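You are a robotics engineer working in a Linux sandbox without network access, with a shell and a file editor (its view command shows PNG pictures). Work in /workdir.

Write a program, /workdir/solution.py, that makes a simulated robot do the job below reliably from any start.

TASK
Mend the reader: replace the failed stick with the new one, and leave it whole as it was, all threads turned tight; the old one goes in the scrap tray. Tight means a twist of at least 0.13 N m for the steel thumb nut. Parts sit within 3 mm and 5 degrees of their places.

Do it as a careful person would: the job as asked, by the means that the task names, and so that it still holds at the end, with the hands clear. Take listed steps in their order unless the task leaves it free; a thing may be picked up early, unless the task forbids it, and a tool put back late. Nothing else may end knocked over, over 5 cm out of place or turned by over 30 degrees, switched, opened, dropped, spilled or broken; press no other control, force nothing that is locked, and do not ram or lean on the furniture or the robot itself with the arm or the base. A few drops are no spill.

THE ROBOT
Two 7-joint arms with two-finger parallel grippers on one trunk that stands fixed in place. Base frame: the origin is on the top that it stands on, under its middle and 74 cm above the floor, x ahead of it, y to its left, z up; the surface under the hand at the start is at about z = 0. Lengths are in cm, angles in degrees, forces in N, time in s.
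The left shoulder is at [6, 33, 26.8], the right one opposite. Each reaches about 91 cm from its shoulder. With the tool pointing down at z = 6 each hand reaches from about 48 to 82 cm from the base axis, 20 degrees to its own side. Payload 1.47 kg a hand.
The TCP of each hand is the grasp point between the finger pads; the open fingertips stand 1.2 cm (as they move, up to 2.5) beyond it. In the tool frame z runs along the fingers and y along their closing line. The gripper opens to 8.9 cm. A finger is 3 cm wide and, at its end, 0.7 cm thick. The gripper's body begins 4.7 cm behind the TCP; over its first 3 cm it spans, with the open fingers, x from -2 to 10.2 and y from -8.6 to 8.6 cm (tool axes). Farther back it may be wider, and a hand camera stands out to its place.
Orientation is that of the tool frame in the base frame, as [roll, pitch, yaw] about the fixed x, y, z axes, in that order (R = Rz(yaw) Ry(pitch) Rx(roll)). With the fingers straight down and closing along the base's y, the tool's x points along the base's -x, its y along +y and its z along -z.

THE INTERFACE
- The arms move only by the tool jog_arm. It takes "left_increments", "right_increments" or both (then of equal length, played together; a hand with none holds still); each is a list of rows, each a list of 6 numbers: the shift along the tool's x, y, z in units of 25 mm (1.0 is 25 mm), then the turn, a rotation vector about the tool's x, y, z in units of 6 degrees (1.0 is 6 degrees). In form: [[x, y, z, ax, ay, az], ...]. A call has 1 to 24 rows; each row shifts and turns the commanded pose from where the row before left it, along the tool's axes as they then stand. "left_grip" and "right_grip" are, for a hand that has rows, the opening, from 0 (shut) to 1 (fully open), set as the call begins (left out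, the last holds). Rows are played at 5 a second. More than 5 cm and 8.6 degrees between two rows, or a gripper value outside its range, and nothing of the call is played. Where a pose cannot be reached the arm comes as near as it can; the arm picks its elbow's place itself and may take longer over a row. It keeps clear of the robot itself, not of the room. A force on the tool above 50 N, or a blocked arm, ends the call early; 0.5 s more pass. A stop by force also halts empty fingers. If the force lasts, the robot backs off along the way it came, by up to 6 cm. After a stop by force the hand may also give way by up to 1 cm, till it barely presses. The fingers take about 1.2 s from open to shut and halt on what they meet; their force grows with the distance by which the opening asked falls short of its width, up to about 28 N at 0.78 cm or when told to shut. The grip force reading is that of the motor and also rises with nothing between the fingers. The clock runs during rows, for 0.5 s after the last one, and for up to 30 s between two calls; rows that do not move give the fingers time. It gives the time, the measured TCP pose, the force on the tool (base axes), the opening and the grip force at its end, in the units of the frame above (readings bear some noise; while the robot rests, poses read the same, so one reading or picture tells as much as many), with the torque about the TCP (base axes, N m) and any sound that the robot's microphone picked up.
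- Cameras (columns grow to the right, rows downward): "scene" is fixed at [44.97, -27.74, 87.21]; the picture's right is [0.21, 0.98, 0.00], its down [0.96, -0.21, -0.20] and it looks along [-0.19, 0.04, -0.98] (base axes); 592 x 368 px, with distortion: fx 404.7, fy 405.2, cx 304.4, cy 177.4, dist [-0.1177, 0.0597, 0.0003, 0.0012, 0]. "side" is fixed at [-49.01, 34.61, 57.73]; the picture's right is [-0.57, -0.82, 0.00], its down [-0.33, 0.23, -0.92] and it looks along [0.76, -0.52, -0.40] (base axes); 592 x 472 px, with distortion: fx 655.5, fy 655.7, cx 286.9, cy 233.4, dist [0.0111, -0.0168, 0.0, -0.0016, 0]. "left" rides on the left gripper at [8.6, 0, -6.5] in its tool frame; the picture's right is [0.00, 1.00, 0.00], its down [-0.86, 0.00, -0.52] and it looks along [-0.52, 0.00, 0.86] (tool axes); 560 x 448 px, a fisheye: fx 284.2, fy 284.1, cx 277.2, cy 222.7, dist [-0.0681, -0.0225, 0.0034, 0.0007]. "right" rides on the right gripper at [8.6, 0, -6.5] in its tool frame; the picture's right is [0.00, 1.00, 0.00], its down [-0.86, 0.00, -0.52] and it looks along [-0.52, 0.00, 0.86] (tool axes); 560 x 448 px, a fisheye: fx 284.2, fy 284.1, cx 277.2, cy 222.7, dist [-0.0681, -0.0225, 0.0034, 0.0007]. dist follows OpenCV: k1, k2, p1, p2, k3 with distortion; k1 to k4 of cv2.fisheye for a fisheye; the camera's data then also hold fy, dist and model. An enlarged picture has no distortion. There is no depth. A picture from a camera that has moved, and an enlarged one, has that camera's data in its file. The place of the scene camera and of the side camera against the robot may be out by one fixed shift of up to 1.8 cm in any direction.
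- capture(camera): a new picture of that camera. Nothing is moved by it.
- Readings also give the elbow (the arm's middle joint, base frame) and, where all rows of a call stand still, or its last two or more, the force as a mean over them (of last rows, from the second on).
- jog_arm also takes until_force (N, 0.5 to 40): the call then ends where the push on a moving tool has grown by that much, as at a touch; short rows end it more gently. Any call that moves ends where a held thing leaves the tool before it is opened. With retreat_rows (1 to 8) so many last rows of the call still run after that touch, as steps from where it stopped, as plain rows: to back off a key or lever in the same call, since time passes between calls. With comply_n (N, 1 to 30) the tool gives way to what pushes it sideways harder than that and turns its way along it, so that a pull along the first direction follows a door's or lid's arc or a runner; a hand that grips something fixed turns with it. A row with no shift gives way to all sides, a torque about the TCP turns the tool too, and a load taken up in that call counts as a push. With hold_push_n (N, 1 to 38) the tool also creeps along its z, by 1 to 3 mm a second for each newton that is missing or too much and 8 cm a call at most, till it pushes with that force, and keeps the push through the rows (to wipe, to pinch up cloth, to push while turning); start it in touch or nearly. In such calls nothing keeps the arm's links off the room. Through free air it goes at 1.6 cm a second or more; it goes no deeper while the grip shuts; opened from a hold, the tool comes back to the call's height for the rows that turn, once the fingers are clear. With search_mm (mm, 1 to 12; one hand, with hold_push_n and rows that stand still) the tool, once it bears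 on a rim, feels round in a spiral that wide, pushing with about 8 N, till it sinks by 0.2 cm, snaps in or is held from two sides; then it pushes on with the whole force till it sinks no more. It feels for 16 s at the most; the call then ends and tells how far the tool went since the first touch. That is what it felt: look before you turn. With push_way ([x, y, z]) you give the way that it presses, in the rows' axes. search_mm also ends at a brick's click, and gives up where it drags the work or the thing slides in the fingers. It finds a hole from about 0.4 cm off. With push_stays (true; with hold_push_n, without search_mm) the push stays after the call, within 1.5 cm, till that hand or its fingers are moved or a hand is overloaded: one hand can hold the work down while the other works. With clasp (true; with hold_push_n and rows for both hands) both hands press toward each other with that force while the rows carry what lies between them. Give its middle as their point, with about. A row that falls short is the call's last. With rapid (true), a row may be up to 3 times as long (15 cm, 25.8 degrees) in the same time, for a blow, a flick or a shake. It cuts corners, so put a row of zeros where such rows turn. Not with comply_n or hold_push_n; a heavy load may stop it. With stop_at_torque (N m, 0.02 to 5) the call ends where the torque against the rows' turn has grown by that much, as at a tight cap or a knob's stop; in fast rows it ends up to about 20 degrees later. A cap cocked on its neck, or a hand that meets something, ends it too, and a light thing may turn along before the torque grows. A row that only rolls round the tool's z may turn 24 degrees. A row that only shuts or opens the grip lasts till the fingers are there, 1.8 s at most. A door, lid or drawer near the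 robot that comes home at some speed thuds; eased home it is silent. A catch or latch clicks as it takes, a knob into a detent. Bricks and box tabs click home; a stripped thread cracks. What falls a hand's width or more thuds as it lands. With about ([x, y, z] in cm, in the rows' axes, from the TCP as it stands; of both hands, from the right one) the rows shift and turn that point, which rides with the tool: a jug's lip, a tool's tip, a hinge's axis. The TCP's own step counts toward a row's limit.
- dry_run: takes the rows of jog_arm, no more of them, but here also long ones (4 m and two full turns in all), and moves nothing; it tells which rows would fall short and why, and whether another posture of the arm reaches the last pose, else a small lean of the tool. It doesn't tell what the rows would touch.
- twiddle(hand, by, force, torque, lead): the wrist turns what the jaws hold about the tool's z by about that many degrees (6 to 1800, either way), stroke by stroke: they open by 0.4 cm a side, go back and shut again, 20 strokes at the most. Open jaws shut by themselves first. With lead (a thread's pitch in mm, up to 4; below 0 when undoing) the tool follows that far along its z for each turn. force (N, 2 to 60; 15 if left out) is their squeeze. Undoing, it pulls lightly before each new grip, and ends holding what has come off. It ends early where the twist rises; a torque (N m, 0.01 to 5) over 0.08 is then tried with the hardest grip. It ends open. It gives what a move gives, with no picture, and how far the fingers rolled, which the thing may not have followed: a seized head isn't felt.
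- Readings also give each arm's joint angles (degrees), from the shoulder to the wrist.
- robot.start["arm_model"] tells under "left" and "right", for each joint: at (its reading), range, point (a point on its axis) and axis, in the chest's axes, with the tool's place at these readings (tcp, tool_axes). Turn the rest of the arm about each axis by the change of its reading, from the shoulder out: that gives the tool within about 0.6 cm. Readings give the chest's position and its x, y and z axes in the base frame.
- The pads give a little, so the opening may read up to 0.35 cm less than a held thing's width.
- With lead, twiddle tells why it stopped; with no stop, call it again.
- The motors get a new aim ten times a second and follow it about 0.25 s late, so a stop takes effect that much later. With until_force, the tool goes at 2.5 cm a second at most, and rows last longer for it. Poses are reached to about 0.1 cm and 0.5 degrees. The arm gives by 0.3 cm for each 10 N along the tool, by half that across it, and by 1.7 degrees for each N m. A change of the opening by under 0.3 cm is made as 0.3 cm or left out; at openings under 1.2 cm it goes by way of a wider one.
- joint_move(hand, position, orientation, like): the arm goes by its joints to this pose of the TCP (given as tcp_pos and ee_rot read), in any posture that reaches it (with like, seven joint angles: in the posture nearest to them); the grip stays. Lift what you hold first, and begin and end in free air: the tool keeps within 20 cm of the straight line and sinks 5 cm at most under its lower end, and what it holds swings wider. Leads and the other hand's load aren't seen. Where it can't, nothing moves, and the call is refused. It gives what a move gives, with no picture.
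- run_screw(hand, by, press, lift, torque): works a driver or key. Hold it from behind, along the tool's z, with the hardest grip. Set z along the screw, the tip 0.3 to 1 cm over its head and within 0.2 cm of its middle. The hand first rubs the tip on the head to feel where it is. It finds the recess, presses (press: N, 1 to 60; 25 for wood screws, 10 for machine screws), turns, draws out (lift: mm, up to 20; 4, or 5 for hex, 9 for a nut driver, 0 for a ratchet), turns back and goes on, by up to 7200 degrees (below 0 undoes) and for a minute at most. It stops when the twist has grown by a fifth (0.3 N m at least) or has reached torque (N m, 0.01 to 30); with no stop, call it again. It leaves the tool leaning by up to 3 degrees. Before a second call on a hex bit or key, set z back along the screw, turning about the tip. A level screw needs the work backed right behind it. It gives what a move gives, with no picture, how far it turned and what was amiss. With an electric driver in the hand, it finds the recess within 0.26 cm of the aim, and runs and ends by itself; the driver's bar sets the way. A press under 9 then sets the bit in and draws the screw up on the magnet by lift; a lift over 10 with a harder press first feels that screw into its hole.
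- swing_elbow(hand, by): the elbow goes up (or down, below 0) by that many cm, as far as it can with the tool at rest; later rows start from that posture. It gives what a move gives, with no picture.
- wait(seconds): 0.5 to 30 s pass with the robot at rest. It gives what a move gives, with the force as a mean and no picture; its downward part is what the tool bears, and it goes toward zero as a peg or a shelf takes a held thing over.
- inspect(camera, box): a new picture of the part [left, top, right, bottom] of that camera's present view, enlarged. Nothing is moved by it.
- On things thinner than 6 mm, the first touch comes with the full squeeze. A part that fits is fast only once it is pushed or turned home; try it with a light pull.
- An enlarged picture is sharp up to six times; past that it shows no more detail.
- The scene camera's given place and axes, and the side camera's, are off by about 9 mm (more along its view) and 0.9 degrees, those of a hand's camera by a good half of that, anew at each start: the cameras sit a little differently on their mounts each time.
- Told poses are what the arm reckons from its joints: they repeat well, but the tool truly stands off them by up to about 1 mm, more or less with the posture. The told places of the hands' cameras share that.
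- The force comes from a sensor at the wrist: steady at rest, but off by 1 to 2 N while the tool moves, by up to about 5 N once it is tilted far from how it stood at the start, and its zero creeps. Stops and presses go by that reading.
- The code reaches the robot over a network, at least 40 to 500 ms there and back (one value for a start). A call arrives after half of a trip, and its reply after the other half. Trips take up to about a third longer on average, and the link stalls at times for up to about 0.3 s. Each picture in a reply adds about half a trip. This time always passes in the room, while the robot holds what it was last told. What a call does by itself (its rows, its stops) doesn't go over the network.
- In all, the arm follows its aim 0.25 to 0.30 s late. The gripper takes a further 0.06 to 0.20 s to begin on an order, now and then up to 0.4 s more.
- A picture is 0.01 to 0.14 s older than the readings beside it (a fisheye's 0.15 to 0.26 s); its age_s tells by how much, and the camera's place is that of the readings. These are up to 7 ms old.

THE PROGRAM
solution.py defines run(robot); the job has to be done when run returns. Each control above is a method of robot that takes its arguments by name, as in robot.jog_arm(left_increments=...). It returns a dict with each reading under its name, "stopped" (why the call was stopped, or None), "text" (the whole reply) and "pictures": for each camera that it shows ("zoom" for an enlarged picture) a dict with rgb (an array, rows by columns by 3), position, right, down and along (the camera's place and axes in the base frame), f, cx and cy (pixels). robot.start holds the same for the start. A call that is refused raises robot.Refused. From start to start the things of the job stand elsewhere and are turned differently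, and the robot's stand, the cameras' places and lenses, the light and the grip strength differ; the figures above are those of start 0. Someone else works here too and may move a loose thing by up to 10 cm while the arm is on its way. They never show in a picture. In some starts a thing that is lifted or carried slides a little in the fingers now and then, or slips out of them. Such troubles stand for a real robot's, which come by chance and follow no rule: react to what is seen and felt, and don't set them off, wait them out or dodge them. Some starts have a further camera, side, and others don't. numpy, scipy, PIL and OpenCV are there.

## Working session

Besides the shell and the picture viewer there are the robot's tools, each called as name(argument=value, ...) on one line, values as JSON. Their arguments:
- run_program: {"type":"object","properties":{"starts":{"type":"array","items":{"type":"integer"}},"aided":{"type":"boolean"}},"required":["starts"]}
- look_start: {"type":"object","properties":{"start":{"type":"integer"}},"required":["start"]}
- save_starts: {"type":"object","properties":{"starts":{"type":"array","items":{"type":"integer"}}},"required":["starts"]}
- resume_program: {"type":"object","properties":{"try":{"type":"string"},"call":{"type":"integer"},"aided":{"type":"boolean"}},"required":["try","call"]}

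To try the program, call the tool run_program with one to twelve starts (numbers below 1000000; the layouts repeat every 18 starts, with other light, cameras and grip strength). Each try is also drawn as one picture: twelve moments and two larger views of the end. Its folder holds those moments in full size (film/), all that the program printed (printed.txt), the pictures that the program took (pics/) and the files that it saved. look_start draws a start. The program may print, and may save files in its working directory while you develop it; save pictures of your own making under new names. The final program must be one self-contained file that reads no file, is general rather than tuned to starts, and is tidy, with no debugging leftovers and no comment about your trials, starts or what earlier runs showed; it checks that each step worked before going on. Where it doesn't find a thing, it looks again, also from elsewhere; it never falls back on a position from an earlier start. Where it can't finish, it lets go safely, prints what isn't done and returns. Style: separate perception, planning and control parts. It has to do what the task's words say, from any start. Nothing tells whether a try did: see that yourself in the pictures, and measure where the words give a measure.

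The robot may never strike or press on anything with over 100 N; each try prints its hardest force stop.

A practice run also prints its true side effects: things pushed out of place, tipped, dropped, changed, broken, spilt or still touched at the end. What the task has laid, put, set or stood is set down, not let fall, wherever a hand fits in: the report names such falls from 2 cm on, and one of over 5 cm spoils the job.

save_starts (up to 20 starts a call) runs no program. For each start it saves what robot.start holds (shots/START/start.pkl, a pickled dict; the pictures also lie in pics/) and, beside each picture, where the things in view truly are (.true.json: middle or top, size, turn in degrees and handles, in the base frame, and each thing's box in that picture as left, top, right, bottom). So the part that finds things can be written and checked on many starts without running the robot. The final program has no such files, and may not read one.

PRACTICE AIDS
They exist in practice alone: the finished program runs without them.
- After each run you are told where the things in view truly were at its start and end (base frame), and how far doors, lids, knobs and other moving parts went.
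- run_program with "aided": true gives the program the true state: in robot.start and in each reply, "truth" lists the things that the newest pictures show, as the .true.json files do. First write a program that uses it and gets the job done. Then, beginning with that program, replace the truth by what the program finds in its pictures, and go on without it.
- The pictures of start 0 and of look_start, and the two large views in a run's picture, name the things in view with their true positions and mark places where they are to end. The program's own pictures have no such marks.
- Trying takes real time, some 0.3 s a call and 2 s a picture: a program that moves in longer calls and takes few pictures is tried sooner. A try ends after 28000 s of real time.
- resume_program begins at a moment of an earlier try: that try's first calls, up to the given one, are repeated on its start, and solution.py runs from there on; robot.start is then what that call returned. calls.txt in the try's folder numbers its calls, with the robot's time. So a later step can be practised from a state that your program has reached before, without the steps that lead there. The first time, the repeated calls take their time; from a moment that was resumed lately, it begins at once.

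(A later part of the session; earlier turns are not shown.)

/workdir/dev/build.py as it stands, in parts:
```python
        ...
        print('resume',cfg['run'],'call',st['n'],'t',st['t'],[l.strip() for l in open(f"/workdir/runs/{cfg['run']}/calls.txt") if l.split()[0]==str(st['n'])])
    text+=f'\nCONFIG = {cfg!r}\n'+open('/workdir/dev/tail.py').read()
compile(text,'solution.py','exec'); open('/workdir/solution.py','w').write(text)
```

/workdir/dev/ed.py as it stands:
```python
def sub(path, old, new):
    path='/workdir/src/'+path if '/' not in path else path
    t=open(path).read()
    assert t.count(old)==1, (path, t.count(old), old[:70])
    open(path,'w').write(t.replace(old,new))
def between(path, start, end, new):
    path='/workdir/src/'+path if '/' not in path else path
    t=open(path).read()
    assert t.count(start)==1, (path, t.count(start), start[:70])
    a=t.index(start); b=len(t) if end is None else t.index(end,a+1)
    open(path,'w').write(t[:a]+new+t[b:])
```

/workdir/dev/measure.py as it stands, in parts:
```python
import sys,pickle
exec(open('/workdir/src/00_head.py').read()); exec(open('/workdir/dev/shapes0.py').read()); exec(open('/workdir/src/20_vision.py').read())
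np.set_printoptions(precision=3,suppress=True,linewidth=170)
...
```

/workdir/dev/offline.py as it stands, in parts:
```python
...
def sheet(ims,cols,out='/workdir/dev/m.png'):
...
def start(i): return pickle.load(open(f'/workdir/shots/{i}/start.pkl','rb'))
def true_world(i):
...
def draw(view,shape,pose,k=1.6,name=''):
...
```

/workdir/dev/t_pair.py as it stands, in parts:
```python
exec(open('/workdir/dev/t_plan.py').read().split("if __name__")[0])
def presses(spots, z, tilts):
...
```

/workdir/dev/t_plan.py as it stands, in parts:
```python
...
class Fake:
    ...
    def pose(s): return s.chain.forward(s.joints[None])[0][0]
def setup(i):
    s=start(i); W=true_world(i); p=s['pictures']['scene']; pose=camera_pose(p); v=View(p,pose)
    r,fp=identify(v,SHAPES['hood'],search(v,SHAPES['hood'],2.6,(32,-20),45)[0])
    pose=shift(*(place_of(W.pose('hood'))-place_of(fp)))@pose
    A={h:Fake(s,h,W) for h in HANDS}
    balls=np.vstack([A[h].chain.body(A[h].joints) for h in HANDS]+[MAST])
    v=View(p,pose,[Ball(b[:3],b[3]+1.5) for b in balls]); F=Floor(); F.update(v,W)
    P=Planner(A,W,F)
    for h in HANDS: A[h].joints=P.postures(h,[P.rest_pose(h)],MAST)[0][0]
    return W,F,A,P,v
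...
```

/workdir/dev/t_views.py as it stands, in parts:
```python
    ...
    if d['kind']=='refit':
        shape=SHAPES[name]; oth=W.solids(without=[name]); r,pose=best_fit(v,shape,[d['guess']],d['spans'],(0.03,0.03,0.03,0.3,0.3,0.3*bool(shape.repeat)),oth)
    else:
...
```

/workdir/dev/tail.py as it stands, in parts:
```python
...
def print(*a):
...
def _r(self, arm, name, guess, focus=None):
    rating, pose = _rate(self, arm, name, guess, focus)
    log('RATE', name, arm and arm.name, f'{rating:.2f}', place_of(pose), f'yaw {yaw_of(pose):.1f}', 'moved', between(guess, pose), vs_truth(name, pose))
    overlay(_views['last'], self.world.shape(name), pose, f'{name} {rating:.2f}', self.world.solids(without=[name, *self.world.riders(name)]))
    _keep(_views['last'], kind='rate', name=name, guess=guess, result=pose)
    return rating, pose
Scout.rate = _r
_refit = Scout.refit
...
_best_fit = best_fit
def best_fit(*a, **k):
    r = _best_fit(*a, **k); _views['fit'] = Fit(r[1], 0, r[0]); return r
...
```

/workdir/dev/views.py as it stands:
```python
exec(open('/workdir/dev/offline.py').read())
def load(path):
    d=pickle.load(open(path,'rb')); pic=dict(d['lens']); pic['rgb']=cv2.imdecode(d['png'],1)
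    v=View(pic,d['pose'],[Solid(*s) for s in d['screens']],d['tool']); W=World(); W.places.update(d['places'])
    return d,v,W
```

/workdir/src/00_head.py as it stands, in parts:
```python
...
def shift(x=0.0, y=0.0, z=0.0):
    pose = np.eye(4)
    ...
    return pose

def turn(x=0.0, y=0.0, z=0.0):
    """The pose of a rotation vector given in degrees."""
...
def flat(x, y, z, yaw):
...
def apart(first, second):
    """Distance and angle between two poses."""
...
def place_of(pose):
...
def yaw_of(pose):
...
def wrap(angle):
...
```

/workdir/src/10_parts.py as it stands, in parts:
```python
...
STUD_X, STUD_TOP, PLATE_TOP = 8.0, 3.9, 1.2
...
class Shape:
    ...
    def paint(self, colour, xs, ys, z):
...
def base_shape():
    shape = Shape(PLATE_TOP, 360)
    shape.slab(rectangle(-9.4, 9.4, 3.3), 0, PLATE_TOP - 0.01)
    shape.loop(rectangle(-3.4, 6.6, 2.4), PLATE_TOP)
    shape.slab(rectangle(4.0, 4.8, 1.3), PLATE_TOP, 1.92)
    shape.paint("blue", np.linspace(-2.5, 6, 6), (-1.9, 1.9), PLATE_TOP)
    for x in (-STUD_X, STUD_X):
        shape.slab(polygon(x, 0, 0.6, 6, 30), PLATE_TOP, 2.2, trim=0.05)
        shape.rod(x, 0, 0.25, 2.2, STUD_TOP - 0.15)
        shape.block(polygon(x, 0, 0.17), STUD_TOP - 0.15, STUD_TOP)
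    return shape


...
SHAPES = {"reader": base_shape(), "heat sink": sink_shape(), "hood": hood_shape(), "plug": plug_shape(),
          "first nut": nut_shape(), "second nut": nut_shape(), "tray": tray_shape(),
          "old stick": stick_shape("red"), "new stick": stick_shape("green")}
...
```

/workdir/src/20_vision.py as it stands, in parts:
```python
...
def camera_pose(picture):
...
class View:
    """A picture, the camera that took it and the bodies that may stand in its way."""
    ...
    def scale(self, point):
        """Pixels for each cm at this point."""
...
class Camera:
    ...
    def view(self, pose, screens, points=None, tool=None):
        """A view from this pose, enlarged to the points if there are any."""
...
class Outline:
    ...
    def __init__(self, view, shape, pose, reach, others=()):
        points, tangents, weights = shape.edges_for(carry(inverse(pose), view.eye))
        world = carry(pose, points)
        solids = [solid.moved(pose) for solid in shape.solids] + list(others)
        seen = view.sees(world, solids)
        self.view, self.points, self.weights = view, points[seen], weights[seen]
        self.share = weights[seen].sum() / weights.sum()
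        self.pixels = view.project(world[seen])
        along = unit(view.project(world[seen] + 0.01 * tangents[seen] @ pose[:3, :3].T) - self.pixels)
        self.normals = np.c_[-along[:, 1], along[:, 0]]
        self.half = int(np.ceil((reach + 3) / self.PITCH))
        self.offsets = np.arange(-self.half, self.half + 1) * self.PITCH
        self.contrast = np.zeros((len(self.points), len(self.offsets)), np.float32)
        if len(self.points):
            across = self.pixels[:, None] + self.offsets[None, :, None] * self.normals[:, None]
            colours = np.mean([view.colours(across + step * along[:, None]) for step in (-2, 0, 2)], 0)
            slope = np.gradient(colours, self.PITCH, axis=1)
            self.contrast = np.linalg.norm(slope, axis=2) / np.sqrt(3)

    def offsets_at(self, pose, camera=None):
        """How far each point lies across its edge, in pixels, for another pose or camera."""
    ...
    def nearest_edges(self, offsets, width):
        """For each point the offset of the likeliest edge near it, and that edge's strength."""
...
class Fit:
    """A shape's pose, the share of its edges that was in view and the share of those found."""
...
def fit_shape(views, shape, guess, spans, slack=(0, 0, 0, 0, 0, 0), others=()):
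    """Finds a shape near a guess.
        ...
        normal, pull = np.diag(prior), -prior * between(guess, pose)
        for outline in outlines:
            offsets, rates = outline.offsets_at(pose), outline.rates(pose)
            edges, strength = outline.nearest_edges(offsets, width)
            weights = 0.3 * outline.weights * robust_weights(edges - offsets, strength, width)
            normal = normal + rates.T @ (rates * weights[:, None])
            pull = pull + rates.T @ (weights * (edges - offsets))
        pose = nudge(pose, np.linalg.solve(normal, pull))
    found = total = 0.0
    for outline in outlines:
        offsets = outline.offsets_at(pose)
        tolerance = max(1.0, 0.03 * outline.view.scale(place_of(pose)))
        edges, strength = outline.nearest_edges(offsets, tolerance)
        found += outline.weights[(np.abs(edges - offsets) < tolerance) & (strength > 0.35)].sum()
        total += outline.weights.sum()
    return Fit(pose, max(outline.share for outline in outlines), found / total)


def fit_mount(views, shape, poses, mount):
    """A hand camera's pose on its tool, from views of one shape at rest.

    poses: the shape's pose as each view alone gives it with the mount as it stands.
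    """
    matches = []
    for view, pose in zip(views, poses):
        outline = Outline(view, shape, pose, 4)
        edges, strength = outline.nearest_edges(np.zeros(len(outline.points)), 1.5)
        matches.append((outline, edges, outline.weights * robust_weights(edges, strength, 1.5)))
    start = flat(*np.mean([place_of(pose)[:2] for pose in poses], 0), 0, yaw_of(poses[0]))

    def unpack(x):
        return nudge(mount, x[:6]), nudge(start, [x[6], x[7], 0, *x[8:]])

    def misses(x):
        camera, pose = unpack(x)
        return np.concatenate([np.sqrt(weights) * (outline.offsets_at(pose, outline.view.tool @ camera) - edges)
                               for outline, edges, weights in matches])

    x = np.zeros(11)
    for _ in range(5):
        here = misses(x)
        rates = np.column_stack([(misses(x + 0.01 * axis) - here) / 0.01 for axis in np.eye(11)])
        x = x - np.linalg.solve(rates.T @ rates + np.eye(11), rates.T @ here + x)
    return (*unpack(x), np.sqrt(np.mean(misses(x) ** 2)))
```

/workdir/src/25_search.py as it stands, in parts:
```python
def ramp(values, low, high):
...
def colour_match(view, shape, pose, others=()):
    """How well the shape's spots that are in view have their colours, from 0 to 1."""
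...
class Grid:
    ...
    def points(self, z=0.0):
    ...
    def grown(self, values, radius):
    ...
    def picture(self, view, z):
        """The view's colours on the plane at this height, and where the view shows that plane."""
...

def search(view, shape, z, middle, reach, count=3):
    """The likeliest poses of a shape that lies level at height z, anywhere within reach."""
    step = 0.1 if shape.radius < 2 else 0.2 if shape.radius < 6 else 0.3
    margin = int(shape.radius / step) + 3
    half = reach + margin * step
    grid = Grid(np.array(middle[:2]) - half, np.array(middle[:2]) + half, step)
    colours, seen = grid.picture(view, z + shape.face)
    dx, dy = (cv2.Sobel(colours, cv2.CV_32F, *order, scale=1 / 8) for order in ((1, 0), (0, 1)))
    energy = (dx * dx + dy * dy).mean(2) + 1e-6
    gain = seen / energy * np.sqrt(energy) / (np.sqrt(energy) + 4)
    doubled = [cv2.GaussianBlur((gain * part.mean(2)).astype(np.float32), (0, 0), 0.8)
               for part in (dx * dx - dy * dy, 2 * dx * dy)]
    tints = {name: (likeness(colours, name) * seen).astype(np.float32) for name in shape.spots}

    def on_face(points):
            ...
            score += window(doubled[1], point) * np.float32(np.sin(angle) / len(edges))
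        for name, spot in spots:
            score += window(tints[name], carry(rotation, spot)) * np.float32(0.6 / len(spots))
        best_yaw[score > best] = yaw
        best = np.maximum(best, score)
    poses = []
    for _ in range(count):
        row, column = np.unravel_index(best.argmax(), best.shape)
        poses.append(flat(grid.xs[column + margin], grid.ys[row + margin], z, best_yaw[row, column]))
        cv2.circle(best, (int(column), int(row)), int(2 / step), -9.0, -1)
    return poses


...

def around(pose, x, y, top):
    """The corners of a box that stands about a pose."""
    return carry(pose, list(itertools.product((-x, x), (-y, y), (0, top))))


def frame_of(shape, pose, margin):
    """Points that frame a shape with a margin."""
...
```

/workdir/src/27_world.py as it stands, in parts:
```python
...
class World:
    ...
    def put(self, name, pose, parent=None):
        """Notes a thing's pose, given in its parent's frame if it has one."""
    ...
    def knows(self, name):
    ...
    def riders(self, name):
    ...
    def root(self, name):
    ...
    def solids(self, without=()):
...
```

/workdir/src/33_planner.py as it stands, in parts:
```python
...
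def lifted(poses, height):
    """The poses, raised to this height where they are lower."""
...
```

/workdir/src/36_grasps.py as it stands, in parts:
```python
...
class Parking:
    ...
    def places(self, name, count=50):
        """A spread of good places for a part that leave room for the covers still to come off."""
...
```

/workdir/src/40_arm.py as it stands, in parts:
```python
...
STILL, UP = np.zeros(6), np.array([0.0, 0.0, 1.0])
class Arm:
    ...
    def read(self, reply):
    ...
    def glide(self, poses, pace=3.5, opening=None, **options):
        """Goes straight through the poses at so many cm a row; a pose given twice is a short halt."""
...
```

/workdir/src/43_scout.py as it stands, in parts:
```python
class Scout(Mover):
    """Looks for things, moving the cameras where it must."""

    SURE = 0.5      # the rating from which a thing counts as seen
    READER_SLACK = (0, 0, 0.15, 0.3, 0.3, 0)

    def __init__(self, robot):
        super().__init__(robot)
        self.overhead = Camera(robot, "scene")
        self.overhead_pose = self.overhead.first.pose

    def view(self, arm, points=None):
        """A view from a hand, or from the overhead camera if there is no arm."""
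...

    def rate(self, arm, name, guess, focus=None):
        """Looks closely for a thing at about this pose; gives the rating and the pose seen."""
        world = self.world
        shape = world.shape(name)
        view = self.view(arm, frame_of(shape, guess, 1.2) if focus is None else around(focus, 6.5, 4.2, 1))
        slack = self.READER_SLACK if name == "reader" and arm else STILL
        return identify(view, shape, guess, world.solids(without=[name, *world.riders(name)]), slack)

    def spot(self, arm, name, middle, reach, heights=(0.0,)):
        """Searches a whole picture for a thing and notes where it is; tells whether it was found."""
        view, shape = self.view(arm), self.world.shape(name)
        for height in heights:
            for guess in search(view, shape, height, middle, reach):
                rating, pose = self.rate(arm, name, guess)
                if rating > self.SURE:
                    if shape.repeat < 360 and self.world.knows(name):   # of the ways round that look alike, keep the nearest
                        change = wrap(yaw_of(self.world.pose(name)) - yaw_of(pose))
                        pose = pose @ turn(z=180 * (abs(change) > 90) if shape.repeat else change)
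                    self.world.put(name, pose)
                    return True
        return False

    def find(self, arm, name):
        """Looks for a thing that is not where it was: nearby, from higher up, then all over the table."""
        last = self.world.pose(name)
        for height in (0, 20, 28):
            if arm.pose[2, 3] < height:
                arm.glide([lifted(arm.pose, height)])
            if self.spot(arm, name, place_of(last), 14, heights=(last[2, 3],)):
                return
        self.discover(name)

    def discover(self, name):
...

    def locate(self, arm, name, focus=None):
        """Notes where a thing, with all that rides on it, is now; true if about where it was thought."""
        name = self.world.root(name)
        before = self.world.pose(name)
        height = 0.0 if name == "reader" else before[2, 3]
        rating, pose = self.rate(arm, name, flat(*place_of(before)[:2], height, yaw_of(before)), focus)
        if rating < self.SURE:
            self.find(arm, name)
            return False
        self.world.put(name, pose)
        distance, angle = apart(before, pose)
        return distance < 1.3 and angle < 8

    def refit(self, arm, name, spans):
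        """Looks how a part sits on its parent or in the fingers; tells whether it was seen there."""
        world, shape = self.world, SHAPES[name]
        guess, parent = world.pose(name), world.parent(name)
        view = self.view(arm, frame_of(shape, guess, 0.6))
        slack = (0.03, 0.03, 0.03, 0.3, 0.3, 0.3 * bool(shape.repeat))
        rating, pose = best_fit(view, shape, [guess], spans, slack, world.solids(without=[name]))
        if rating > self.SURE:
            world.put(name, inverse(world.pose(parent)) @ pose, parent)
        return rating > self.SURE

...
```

View /workdir/dev/m.png

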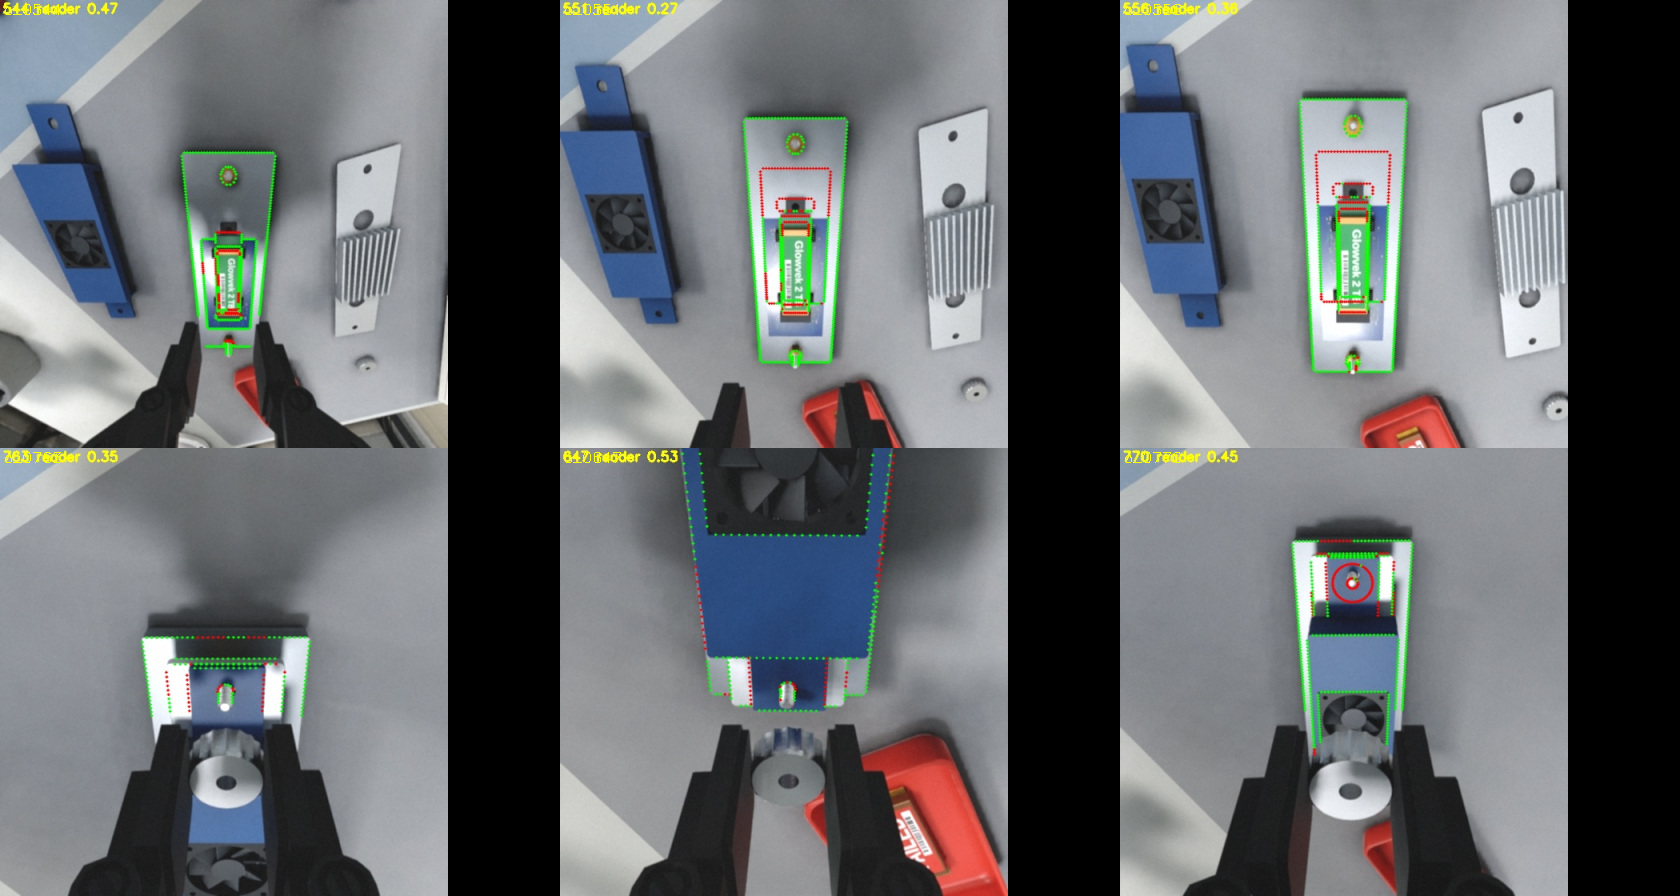

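```bash
cd /workdir && sed -i 's/awk -v a=${2:-0} -v b=${3:-99999} .*\$f |/awk -v a=${2:-0} -v b=${3:-99999} '"'"'($1+0>=a \&\& $1+0<=b \&\& $2+0>0) || (b==99999 \&\& $2+0==0 \&\& NR>3)'"'"' $f |/' dev/lg.sh && cat dev/lg.sh && ls runs/029_start19/pics | sed -n '1,40p' | tr '\n' ' '
cat > /tmp/e3.py <<'E'
exec(open('/workdir/dev/ed.py').read())
sub('20_vision.py','''        self.view, self.points, self.weights = view, points[seen], weights[seen]
''','''        self.view, self.points, self.weights = view, points[seen], weights[seen]
        self.lengthwise = tangents[seen, 0] ** 2
''')
between('20_vision.py','    found = total = 0.0\n','def fit_mount','''    found, total = np.full(2, 0.5), np.ones(2)    # lengthwise edges and the others, as each may match alone
    for outline in outlines:
        offsets = outline.offsets_at(pose)
        tolerance = max(1.2, 0.045 * outline.view.scale(place_of(pose)))
        edges, strength = outline.nearest_edges(offsets, tolerance)
        weights = outline.weights * np.array([outline.lengthwise, 1 - outline.lengthwise])
        found += weights @ ((np.abs(edges - offsets) < tolerance) & (strength > 0.35))
        total += weights.sum(1)
    return Fit(pose, max(outline.share for outline in outlines), np.sqrt(np.prod(found / total)))


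''')
E
python3 /tmp/e3.py; cat > dev/t_sep.py <<'E'
# separation of right and wrong fits on saved views
exec(open('/workdir/dev/views.py').read())
rng=np.random.default_rng(0); rows={}
for p in sys.argv[1:]:
    d,v,W=load(p); name=d['name']
    if d['kind']!='rate' or d['tool'] is None: continue
    if not W.knows(name): continue
    ref=W.pose(name)
    if apart(ref,d['guess'])[0]>1.2 or apart(ref,d['guess'])[1]>5: continue
    shape=W.shape(name); oth=W.solids(without=[name,*W.riders(name)]); slack=(0,0,0.15,0.3,0.3,0) if name=='reader' else np.zeros(6)
    sp=(0.8,0.8,0,0,0,5 if shape.repeat else 0)
    def go(g):
        f=fit_shape([v],shape,g,sp,slack,oth); return f.found,colour_match(v,shape,f.pose,oth),f.seen,f.pose
    a=go(d['guess']); wrong=[]
    for dx,dy in ((2,0),(-2,0),(3.2,0),(-4,0),(0,2),(0,-2),(2.5,2.5),(-6,3)):
        b=go(d['guess']@shift(dx,dy))
        if apart(b[3],a[3])[0]>0.6: wrong.append(b[:3])
    w=max(wrong,key=lambda t:t[0]*min(1,t[2]/0.15))
    fl=go(d['guess']@turn(z=180))[:2] if shape.repeat==360 else (0,0)
    print(p[5:8],p[-8:-4],f'{name:10s} right {a[0]:.2f} col {a[1]:.2f} seen {a[2]:.2f} | wrong {w[0]:.2f} col {w[1]:.2f} seen {w[2]:.2f} | flip {fl[0]:.2f} col {fl[1]:.2f}')
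E
python3 dev/t_sep.py runs/02[6789]_start19/v_*.pkl | sort -k3,3 -s | awk 'NR%1==0' | head -90
```

```text
#!/bin/bash
# lg.sh RUN [FROM TO]  compact log
f=$(ls -d /workdir/runs/$1*|head -1)/log.txt
awk -v a=${2:-0} -v b=${3:-99999} '($1+0>=a && $1+0<=b && $2+0>0) || (b==99999 && $2+0==0 && NR>3)' $f | sed -e 's/np.int64//g; s/array//g; s/  */ /g; s/\[ /[/g; s/ \]/]/g; s/jog_a //; s/stopped in row/row/; s/: the force on the tool changed by as much as was asked.*/ touch/; s/ cpu 0\.[0-9]//; s/-0\.\([] ]\)/0\1/g; s/0\.\([] ]\)/0\1/g' | cut -c1-230
544_zoom.json 544_zoom.png 547_zoom.json 547_zoom.png 550_zoom.json 550_zoom.png 556_zoom.json 556_zoom.png 557_zoom.json 557_zoom.png 563_zoom.json 563_zoom.png 564_zoom.json 564_zoom.png 571_zoom.json 571_zoom.png 575_zoom.json 575_zoom.png 584_zoom.json 584_zoom.png 604_zoom.json 604_zoom.png 605_left.json 605_left.png 606_zoom.json 606_zoom.png 607_zoom.json 607_zoom.png 608_zoom.json 608_zoom.png 610_left.json 610_left.png 611_zoom.json 611_zoom.png 612_zoom.json 612_zoom.png 613_zoom.json 613_zoom.png 615_left.json 615_left.png 026 0193 first nut  right 0.96 col 1.00 seen 1.00 | wrong 0.44 col 0.40 seen 0.17 | flip 0.00 col 0.00
027 0404 first nut  right 0.98 col 1.00 seen 0.93 | wrong 0.57 col 1.00 seen 0.35 | flip 0.00 col 0.00
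027 0413 first nut  right 0.88 col 1.00 seen 0.66 | wrong 0.63 col 0.81 seen 0.66 | flip 0.00 col 0.00
028 0419 first nut  right 0.98 col 1.00 seen 0.89 | wrong 0.26 col 1.00 seen 0.25 | flip 0.00 col 0.00
028 0426 first nut  right 0.83 col 1.00 seen 0.66 | wrong 0.59 col 0.67 seen 0.66 | flip 0.00 col 0.00
029 0580 first nut  right 0.84 col 1.00 seen 0.66 | wrong 0.49 col 0.67 seen 0.66 | flip 0.00 col 0.00
029 0641 first nut  right 0.98 col 1.00 seen 1.00 | wrong 0.44 col 0.40 seen 0.17 | flip 0.00 col 0.00
027 0373 heat sink  right 0.99 col 1.00 seen 0.49 | wrong 0.54 col 1.00 seen 0.38 | flip 0.00 col 0.00
029 0607 heat sink  right 0.98 col 1.00 seen 0.56 | wrong 0.55 col 1.00 seen 0.47 | flip 0.00 col 0.00
027 0343 hood       right 0.97 col 0.99 seen 0.59 | wrong 0.58 col 0.00 seen 0.46 | flip 0.00 col 0.00
029 0624 hood       right 0.92 col 1.00 seen 0.61 | wrong 0.55 col 0.00 seen 0.49 | flip 0.00 col 0.00
028 0489 new stick  right 0.89 col 0.08 seen 1.00 | wrong 0.53 col 0.50 seen 1.00 | flip 0.99 col 0.74
028 0492 new stick  right 0.99 col 0.73 seen 0.97 | wrong 0.49 col 0.40 seen 0.98 | flip 0.88 col 0.08
029 0489 new stick  right 0.88 col 0.08 seen 1.00 | wrong 0.50 col 0.50 seen 1.00 | flip 0.99 col 0.75
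029 0492 new stick  right 0.99 col 0.72 seen 0.97 | wrong 0.53 col 0.58 seen 0.98 | flip 0.87 col 0.08
026 0034 reader     right 0.98 col 0.98 seen 0.38 | wrong 0.46 col 0.70 seen 0.38 | flip 0.00 col 0.00
026 0058 reader     right 0.99 col 1.00 seen 0.18 | wrong 0.38 col 0.62 seen 0.16 | flip 0.00 col 0.00
026 0174 reader     right 0.97 col 1.00 seen 0.18 | wrong 0.41 col 0.18 seen 0.21 | flip 0.00 col 0.00
027 0196 reader     right 0.94 col 0.90 seen 0.14 | wrong 0.50 col 0.89 seen 0.15 | flip 0.00 col 0.00
027 0311 reader     right 0.94 col 0.94 seen 0.15 | wrong 0.48 col 0.83 seen 0.17 | flip 0.00 col 0.00
027 0327 reader     right 0.98 col 1.00 seen 0.29 | wrong 0.54 col 0.08 seen 0.24 | flip 0.00 col 0.00
027 0346 reader     right 0.83 col 0.57 seen 0.29 | wrong 0.35 col 0.31 seen 0.27 | flip 0.00 col 0.00
027 0360 reader     right 0.82 col 0.57 seen 0.29 | wrong 0.47 col 0.31 seen 0.26 | flip 0.00 col 0.00
027 0375 reader     right 0.65 col 0.28 seen 0.95 | wrong 0.56 col 0.50 seen 0.95 | flip 0.91 col 0.93
027 0377 reader     right 0.90 col 0.93 seen 0.93 | wrong 0.52 col 0.34 seen 0.87 | flip 0.65 col 0.28
027 0381 reader     right 0.93 col 0.96 seen 0.82 | wrong 0.54 col 0.36 seen 0.77 | flip 0.61 col 0.33
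027 0386 reader     right 0.87 col 0.78 seen 0.59 | wrong 0.50 col 0.37 seen 0.40 | flip 0.52 col 0.19
027 0391 reader     right 0.88 col 0.93 seen 0.47 | wrong 0.57 col 0.31 seen 0.31 | flip 0.63 col 0.33
028 0381 reader     right 0.94 col 0.97 seen 0.82 | wrong 0.54 col 0.38 seen 0.77 | flip 0.59 col 0.34
028 0386 reader     right 0.86 col 0.90 seen 0.59 | wrong 0.50 col 0.21 seen 0.43 | flip 0.58 col 0.23
028 0399 reader     right 0.96 col 0.89 seen 0.48 | wrong 0.56 col 0.19 seen 0.33 | flip 0.61 col 0.33
028 0429 reader     right 0.90 col 0.77 seen 0.89 | wrong 0.62 col 0.35 seen 0.90 | flip 0.66 col 0.21
028 0430 reader     right 0.76 col 0.63 seen 0.91 | wrong 0.57 col 0.25 seen 0.82 | flip 0.67 col 0.21
028 0432 reader     right 0.89 col 0.77 seen 0.86 | wrong 0.59 col 0.35 seen 0.88 | flip 0.70 col 0.21
028 0440 reader     right 0.88 col 0.58 seen 0.75 | wrong 0.52 col 0.40 seen 0.78 | flip 0.68 col 0.23
028 0445 reader     right 0.80 col 0.70 seen 0.77 | wrong 0.58 col 0.25 seen 0.69 | flip 0.69 col 0.08
028 0449 reader     right 0.97 col 0.80 seen 0.63 | wrong 0.57 col 0.31 seen 0.62 | flip 0.53 col 0.13
028 0465 reader     right 0.84 col 0.52 seen 0.90 | wrong 0.51 col 0.08 seen 0.93 | flip 0.71 col 0.14
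028 0467 reader     right 0.91 col 0.64 seen 0.81 | wrong 0.52 col 0.26 seen 0.80 | flip 0.63 col 0.16
028 0470 reader     right 0.83 col 0.84 seen 0.55 | wrong 0.48 col 0.13 seen 0.64 | flip 0.47 col 0.37
028 0498 reader     right 0.99 col 1.00 seen 0.50 | wrong 0.69 col 0.80 seen 0.45 | flip 0.77 col 1.00
028 0522 reader     right 0.72 col 0.72 seen 0.70 | wrong 0.63 col 0.71 seen 0.71 | flip 0.52 col 0.46
028 0531 reader     right 0.84 col 0.72 seen 0.70 | wrong 0.61 col 0.83 seen 0.69 | flip 0.81 col 0.56
028 0536 reader     right 0.83 col 0.61 seen 0.84 | wrong 0.55 col 0.36 seen 0.89 | flip 0.74 col 0.28
028 0540 reader     right 0.68 col 0.62 seen 0.72 | wrong 0.50 col 0.37 seen 0.72 | flip 0.59 col 0.33
029 0498 reader     right 0.98 col 1.00 seen 0.50 | wrong 0.73 col 0.90 seen 0.45 | flip 0.80 col 1.00
029 0505 reader     right 0.77 col 0.83 seen 0.69 | wrong 0.58 col 0.71 seen 0.70 | flip 0.62 col 0.46
029 0512 reader     right 0.95 col 0.90 seen 0.51 | wrong 0.60 col 0.75 seen 0.29 | flip 0.75 col 0.36
029 0516 reader     right 0.79 col 0.61 seen 0.82 | wrong 0.53 col 0.57 seen 0.73 | flip 0.67 col 0.31
029 0525 reader     right 0.72 col 0.73 seen 0.73 | wrong 0.56 col 0.27 seen 0.74 | flip 0.50 col 0.33
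029 0544 reader     right 0.83 col 0.44 seen 0.91 | wrong 0.55 col 0.19 seen 0.93 | flip 0.69 col 0.31
029 0546 reader     right 0.82 col 0.43 seen 0.91 | wrong 0.53 col 0.20 seen 0.93 | flip 0.67 col 0.34
029 0551 reader     right 0.84 col 0.25 seen 0.98 | wrong 0.56 col 0.17 seen 0.98 | flip 0.69 col 0.31
029 0556 reader     right 0.83 col 0.25 seen 0.98 | wrong 0.49 col 0.21 seen 0.98 | flip 0.69 col 0.38
029 0575 reader     right 0.80 col 0.73 seen 0.92 | wrong 0.58 col 0.57 seen 0.93 | flip 0.70 col 0.61
029 0577 reader     right 0.93 col 0.99 seen 0.89 | wrong 0.57 col 0.57 seen 0.81 | flip 0.63 col 0.67
029 0586 reader     right 0.91 col 0.78 seen 0.22 | wrong 0.50 col 0.00 seen 0.18 | flip 0.61 col 0.43
029 0603 reader     right 0.93 col 1.00 seen 0.46 | wrong 0.56 col 0.15 seen 0.33 | flip 0.61 col 0.20
029 0613 reader     right 0.86 col 0.70 seen 0.70 | wrong 0.67 col 0.16 seen 0.46 | flip 0.62 col 0.30
029 0620 reader     right 0.92 col 1.00 seen 0.35 | wrong 0.46 col 1.00 seen 0.24 | flip 0.00 col 0.00
029 0630 reader     right 0.95 col 0.82 seen 0.28 | wrong 0.65 col 0.27 seen 0.26 | flip 0.00 col 0.00
029 0637 reader     right 0.92 col 0.95 seen 0.30 | wrong 0.48 col 0.07 seen 0.23 | flip 0.00 col 0.00
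029 0647 reader     right 0.87 col 0.98 seen 0.15 | wrong 0.50 col 0.05 seen 0.12 | flip 0.00 col 0.00
029 0654 reader     right 0.92 col 1.00 seen 0.18 | wrong 0.42 col 0.14 seen 0.22 | flip 0.00 col 0.00
029 0658 reader     right 0.92 col 1.00 seen 0.18 | wrong 0.38 col 0.20 seen 0.22 | flip 0.00 col 0.00
029 0763 reader     right 0.76 col 0.96 seen 0.10 | wrong 0.38 col 1.00 seen 0.13 | flip 0.00 col 0.00
029 0777 reader     right 0.75 col 0.96 seen 0.09 | wrong 0.43 col 1.00 seen 0.13 | flip 0.00 col 0.00
029 0791 reader     right 0.72 col 0.95 seen 0.10 | wrong 0.42 col 1.00 seen 0.13 | flip 0.00 col 0.00
029 0837 reader     right 0.79 col 0.86 seen 0.10 | wrong 0.53 col 0.65 seen 0.11 | flip 0.00 col 0.00
029 0846 reader     right 0.83 col 1.00 seen 0.10 | wrong 0.52 col 0.60 seen 0.11 | flip 0.00 col 0.00
027 0324 second nut right 0.94 col 1.00 seen 1.00 | wrong 0.21 col 1.00 seen 1.00 | flip 0.00 col 0.00
029 0757 second nut right 0.97 col 1.00 seen 1.00 | wrong 0.29 col 1.00 seen 1.00 | flip 0.00 col 0.00
028 0477 tray       right 0.80 col 1.00 seen 0.61 | wrong 0.52 col 1.00 seen 0.45 | flip 0.00 col 0.00
028 0485 tray       right 0.75 col 1.00 seen 0.88 | wrong 0.52 col 0.49 seen 0.83 | flip 0.00 col 0.00
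```

```bash
cd /workdir && cat > /tmp/e4.py <<'E'
exec(open('/workdir/dev/ed.py').read())
sub('10_parts.py','''    shape.paint("blue", np.linspace(-2.5, 6, 6), (-1.9, 1.9), PLATE_TOP)
''','''    shape.paint("blue", np.linspace(-2.5, 6, 6), (-1.9, 1.9), PLATE_TOP)
    shape.paint("grey", np.linspace(-8.5, 8.5, 6), (-2.85, 2.85), PLATE_TOP)
''')
between('25_search.py','def best_fit(','def around(','''def best_fit(view, shape, guess, spans, slack, others):
    """Fits a shape near a guess; gives its rating, from 0 to 1, and its pose."""
    def rated(start, lengths):
        fit = fit_shape([view], shape, start, lengths, np.maximum(spans, slack), others)
        colour = colour_match(view, shape, fit.pose, others)
        return Sighting(fit.found * ramp(colour, 0.1, 0.7) * min(1, fit.seen / 0.08), fit.pose)

    first = rated(guess, spans)
    return best_of([first] + [rated(first.pose @ shift(x), np.minimum(spans, (0.15, 0.1, 0.15, 1.5, 1.5, 1)))
                              for x in shape.echoes])


def identify(view, shape, guess, others=(), slack=(0, 0, 0, 0, 0, 0)):
    """Fits a shape at a rough pose, and the other way round if that is clearly better."""
    spans = (0.8, 0.8, 0, 0, 0, 5 if shape.repeat else 0)
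    sighting = best_fit(view, shape, guess, spans, slack, others)
    if shape.repeat == 360:
        reverse = guess @ shift(shape.points[:, 0].min() + shape.points[:, 0].max()) @ turn(z=180)
        reverse = best_fit(view, shape, reverse, spans, slack, others)
        if reverse.rating > 1.1 * sighting.rating:
            return reverse
    return sighting


''')
sub('25_search.py','''def best_fit(''','''Sighting = collections.namedtuple("Sighting", "rating pose")


def best_of(sightings):
    return max(sightings, key=lambda sighting: sighting.rating)


def best_fit(''')
between('43_scout.py','    def rate(','    def find(','''    def rate(self, arm, name, guess, focus=None):
        """Looks closely for a thing at about this pose.  Other things, and so its twin, can't be taken for it."""
        world = self.world
        shape = world.shape(name)
        view = self.view(arm, frame_of(shape, guess, 1.2) if focus is None else around(focus, 6.5, 4.2, 1))
        others = [solid.grown(0.15) for solid in world.solids(without=[name, *world.riders(name)])]
        return identify(view, shape, guess, others, self.READER_SLACK if name == "reader" and arm else STILL)

    def sightings(self, arm, name, middle, reach, height):
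        """Searches a whole picture for a thing and rates the likeliest places."""
        shape = self.world.shape(name)
        for guess in search(self.view(arm), shape, height, middle, reach):
            if self.world.knows(name):      # of the ways round that look alike, it is the nearest
                change = wrap(yaw_of(self.world.pose(name)) - yaw_of(guess))
                guess = guess @ turn(z=180 * (abs(change) > 90) if shape.repeat else change)
            yield self.rate(arm, name, guess)

    def note(self, name, sightings):
        """Takes the first clear sighting, or else the best; tells whether that was good enough."""
        best = Sighting(self.SURE, None)
        for sighting in sightings:
            best = best_of([best, sighting])
            if best.rating > self.CLEAR:
                break
        if best.pose is not None:
            self.world.put(name, best.pose)
        return best.pose is not None

    def spot(self, arm, name, middle, reach, height=0.0):
        return self.note(name, self.sightings(arm, name, middle, reach, height))

''')
sub('43_scout.py','''        for height in (0, 20, 28):
            if arm.pose[2, 3] < height:
                arm.glide([lifted(arm.pose, height)])
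            if self.spot(arm, name, place_of(last), 14, heights=(last[2, 3],)):
                return
''','''        for height in (14, 22, 30):
            if arm.pose[2, 3] < height:
                arm.glide([lifted(arm.pose, height)])
            if self.spot(arm, name, place_of(last), 14):
                return
''')
between('43_scout.py','    def locate(','    def refit(','''    def locate(self, arm, name, focus=None):
        """Notes where a thing, with all that rides on it, is now; true if about where it was thought."""
        name = self.world.root(name)
        before = self.world.pose(name)
        here = self.rate(arm, name, flat(*place_of(before)[:2], 0, yaw_of(before)), focus)
        if not self.note(name, itertools.chain([here], self.sightings(arm, name, place_of(before), 12))):
            self.find(arm, name)
            return False
        distance, angle = apart(before, self.world.pose(name))
        return distance < 1.3 and angle < 8

''')
sub('43_scout.py','def sightings(self, arm, name, middle, reach, height):','def sightings(self, arm, name, middle, reach):')
sub('43_scout.py','search(self.view(arm), shape, height, middle, reach)','search(self.view(arm), shape, middle, reach)')
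sub('43_scout.py','''    def spot(self, arm, name, middle, reach, height=0.0):
        return self.note(name, self.sightings(arm, name, middle, reach, height))''','''    def spot(self, arm, name, middle, reach):
        return self.note(name, self.sightings(arm, name, middle, reach))''')
sub('25_search.py','''def search(view, shape, z, middle, reach, count=3):
    """The likeliest poses of a shape that lies level at height z, anywhere within reach."""''','''def search(view, shape, middle, reach, count=3):
    """The likeliest poses of a shape that lies on the table, anywhere within reach."""''')
sub('25_search.py','grid.picture(view, z + shape.face)','grid.picture(view, shape.face)')
sub('25_search.py','grid.ys[row + margin], z, best_yaw','grid.ys[row + margin], 0, best_yaw')
sub('43_scout.py','''    SURE = 0.5      # the rating from which a thing counts as seen
''','''    SURE, CLEAR = 0.52, 0.74    # the ratings from which a thing counts as seen, and as seen beyond doubt
''')
sub('43_scout.py','best_fit(view, shape, [guess], spans','best_fit(view, shape, guess, spans')
sub('/workdir/dev/tail.py','''    return rating, pose
Scout.rate''','''    return Sighting(rating, pose)
Scout.rate''')
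sub('/workdir/dev/t_views.py',"[d['guess']]","d['guess']")
sub('/workdir/dev/t_plan.py',"r,fp=identify(v,SHAPES['hood'],search(v,SHAPES['hood'],2.6,(32,-20),45)[0])","sh=W.shape('reader'); r,fp=identify(v,sh,search(v,sh,(32,-20),45)[0])")
sub('/workdir/dev/t_plan.py',"place_of(W.pose('hood'))","place_of(W.pose('reader'))")
E
python3 /tmp/e4.py; cat dev/t_search.py; ls runs/029_start19/pics/*scene*
```

```text
exec(open('/workdir/dev/offline.py').read())
for i in range(18):
    s=start(i); W=true_world(i)
    p=s['pictures']['scene']; v=View(p,camera_pose(p)); out=[]; t0=time.time()
    for name,z in (('hood',2.6),('tray',0),('new stick',0)):
        C=search(v,SHAPES[name],z,(32,-20),45); R=[identify(v,SHAPES[name],c) for c in C]
        t=W.pose(name); d=[np.linalg.norm(place_of(f.pose)[:2]-t[:2,3]) for _,f in R]
        out.append(name+' '+' '.join(f'{r:.2f}/{dd:.0f}' for (r,_),dd in zip(R,d))+f' yaw {wrap(yaw_of(R[0][1].pose)-yaw_of(t)):.0f}')
    print(i,' | '.join(out),round(time.time()-t0,1))
runs/029_start19/pics/621_scene.json
runs/029_start19/pics/621_scene.png
runs/029_start19/pics/874_scene.json
runs/029_start19/pics/874_scene.png
```

```bash
cd /workdir && cat > dev/t_search.py <<'E'
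exec(open('/workdir/dev/offline.py').read())
for i in map(int,sys.argv[1:]):
    s=start(i); W=true_world(i)
    p=s['pictures']['scene']; v=View(p,camera_pose(p)); out=[]; t0=time.time()
    for name in ('reader','tray','new stick'):
        sh=W.shape(name); C=search(v,sh,(32,-20),45); R=[identify(v,sh,c) for c in C]
        t=W.pose(name); d=[np.linalg.norm(place_of(f)[:2]-t[:2,3]) for _,f in R]
        out.append(name+' '+' '.join(f'{r:.2f}/{dd:.0f}' for (r,_),dd in zip(R,d))+f' yaw {wrap(yaw_of(R[0][1])-yaw_of(t)):.0f}')
    print(i,' | '.join(out),round(time.time()-t0,1))
E
python3 dev/t_search.py $(seq 0 17); python3 - <<'E'
exec(open('/workdir/dev/views.py').read())
import json
d,v,W=load('/workdir/runs/029_start19/v_0562.pkl')
j=json.load(open('/workdir/runs/029_start19/pics/621_scene.json')); print({k:j[k] for k in j if k!='things'})
s=pickle.load(open('/workdir/runs/029_start19/start.pkl','rb')); pic=dict(s['pictures']['scene']); pic['rgb']=cv2.imread('/workdir/runs/029_start19/pics/621_scene.png')[:,:,::-1]
V=View(pic,v.pose); sh=W.shape('reader'); print(sh.face,sh.repeat,place_of(W.pose('reader')))
for c in search(V,sh,(32,-20),48): print(place_of(c),yaw_of(c),identify(V,sh,c).rating)
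sheet([draw(V,sh,W.pose('reader'),2)],1)
E
```

```text
0 reader 0.93/2 0.45/4 0.34/31 yaw -180 | tray 0.96/2 0.85/2 0.78/0 yaw 0 | new stick 0.45/2 0.00/39 0.00/38 yaw 5 3.1
1 reader 0.86/3 0.64/3 0.17/5 yaw -179 | tray 0.97/3 0.66/2 0.67/4 yaw -179 | new stick 0.64/3 0.60/3 0.00/48 yaw 1 3.4
2 reader 0.73/2 0.63/2 0.19/25 yaw 180 | tray 0.98/2 0.94/2 0.53/3 yaw -180 | new stick 0.65/2 0.43/1 0.51/4 yaw 1 3.1
3 reader 0.85/1 0.55/2 0.61/2 yaw -180 | tray 0.99/1 0.86/1 0.69/1 yaw 180 | new stick 0.76/2 0.60/1 0.00/41 yaw -178 3.0
4 reader 0.90/1 0.23/8 0.41/7 yaw 180 | tray 0.99/1 0.98/2 0.69/2 yaw -1 | new stick 0.30/1 0.00/52 0.27/1 yaw 3 3.2
5 reader 0.80/1 0.64/1 0.36/3 yaw -180 | tray 0.96/1 0.86/1 0.50/2 yaw -180 | new stick 0.57/1 0.00/49 0.87/1 yaw 1 3.1
6 reader 0.85/0 0.33/56 0.60/2 yaw -179 | tray 0.95/0 0.99/1 0.47/1 yaw -180 | new stick 0.82/0 0.86/1 0.87/1 yaw 1 3.4
7 reader 0.85/2 0.52/4 0.43/10 yaw -179 | tray 0.95/2 0.86/2 0.88/3 yaw 1 | new stick 0.79/2 0.48/1 0.00/45 yaw 1 3.0
8 reader 0.85/1 0.15/36 0.51/2 yaw -179 | tray 0.87/1 0.79/2 0.63/1 yaw -180 | new stick 0.86/1 0.68/2 0.83/1 yaw 1 3.0
9 reader 0.86/0 0.33/2 0.61/1 yaw 180 | tray 0.04/6 0.07/4 0.00/21 yaw -105 | new stick 0.44/0 0.23/5 0.46/0 yaw 0 3.2
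10 reader 0.76/2 0.56/1 0.67/2 yaw 179 | tray 0.79/2 0.79/1 0.90/3 yaw 179 | new stick 0.30/2 0.60/1 0.00/26 yaw -1 3.1
11 reader 0.81/1 0.60/1 0.69/2 yaw 177 | tray 0.92/2 0.87/3 0.77/1 yaw 2 | new stick 0.72/0 0.59/3 0.00/69 yaw -178 3.1
12 reader 0.89/3 0.55/1 0.61/4 yaw 180 | tray 0.74/3 0.72/4 0.42/2 yaw 180 | new stick 0.63/3 0.64/4 0.61/3 yaw 2 3.3
13 reader 0.94/1 0.53/1 0.17/32 yaw 180 | tray 0.99/1 0.65/1 0.89/2 yaw 1 | new stick 0.91/1 0.00/40 0.60/2 yaw 0 3.1
14 reader 0.89/3 0.47/2 0.72/2 yaw 179 | tray 0.73/2 0.79/3 0.83/2 yaw -180 | new stick 0.82/2 0.62/4 0.00/60 yaw -0 3.0
15 reader 0.93/1 0.35/56 0.31/60 yaw -180 | tray 0.99/2 0.68/1 0.89/2 yaw -1 | new stick 0.53/2 0.00/14 0.00/16 yaw 0 3.0
16 reader 0.92/1 0.54/3 0.55/1 yaw 179 | tray 0.96/1 0.96/1 0.76/2 yaw 178 | new stick 0.18/1 0.00/37 0.00/37 yaw -1 3.0
17 reader 0.84/0 0.34/7 0.48/2 yaw 179 | tray 0.65/1 0.73/2 0.37/2 yaw -1 | new stick 0.91/1 0.60/1 0.40/2 yaw 1 3.1
{'position': [16.22, -39.33, 86.77], 'right': [0.8829, -0.4696, 0.0], 'down': [-0.4304, -0.8093, -0.3998], 'along': [0.1877, 0.3529, -0.9166], 'f': 456.6, 'cx': 304.4, 'cy': 177.4, 'fy': 457.2, 'dist': [-0.1177, 0.0597, 0.0003, 0.0012, 0], 'model': 'radial', 'age_s': 0.097}
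1.2 360 [32.82 -3.16 -0.04]
[32.9 -2.9  0. ] -116.00000000000001 0.7857544215006166
[31.4 -5.9  0. ] 64.0 0.5137720593482444
[33.8 -1.1  0. ] -116.00000000000001 0.6300700655254641
```

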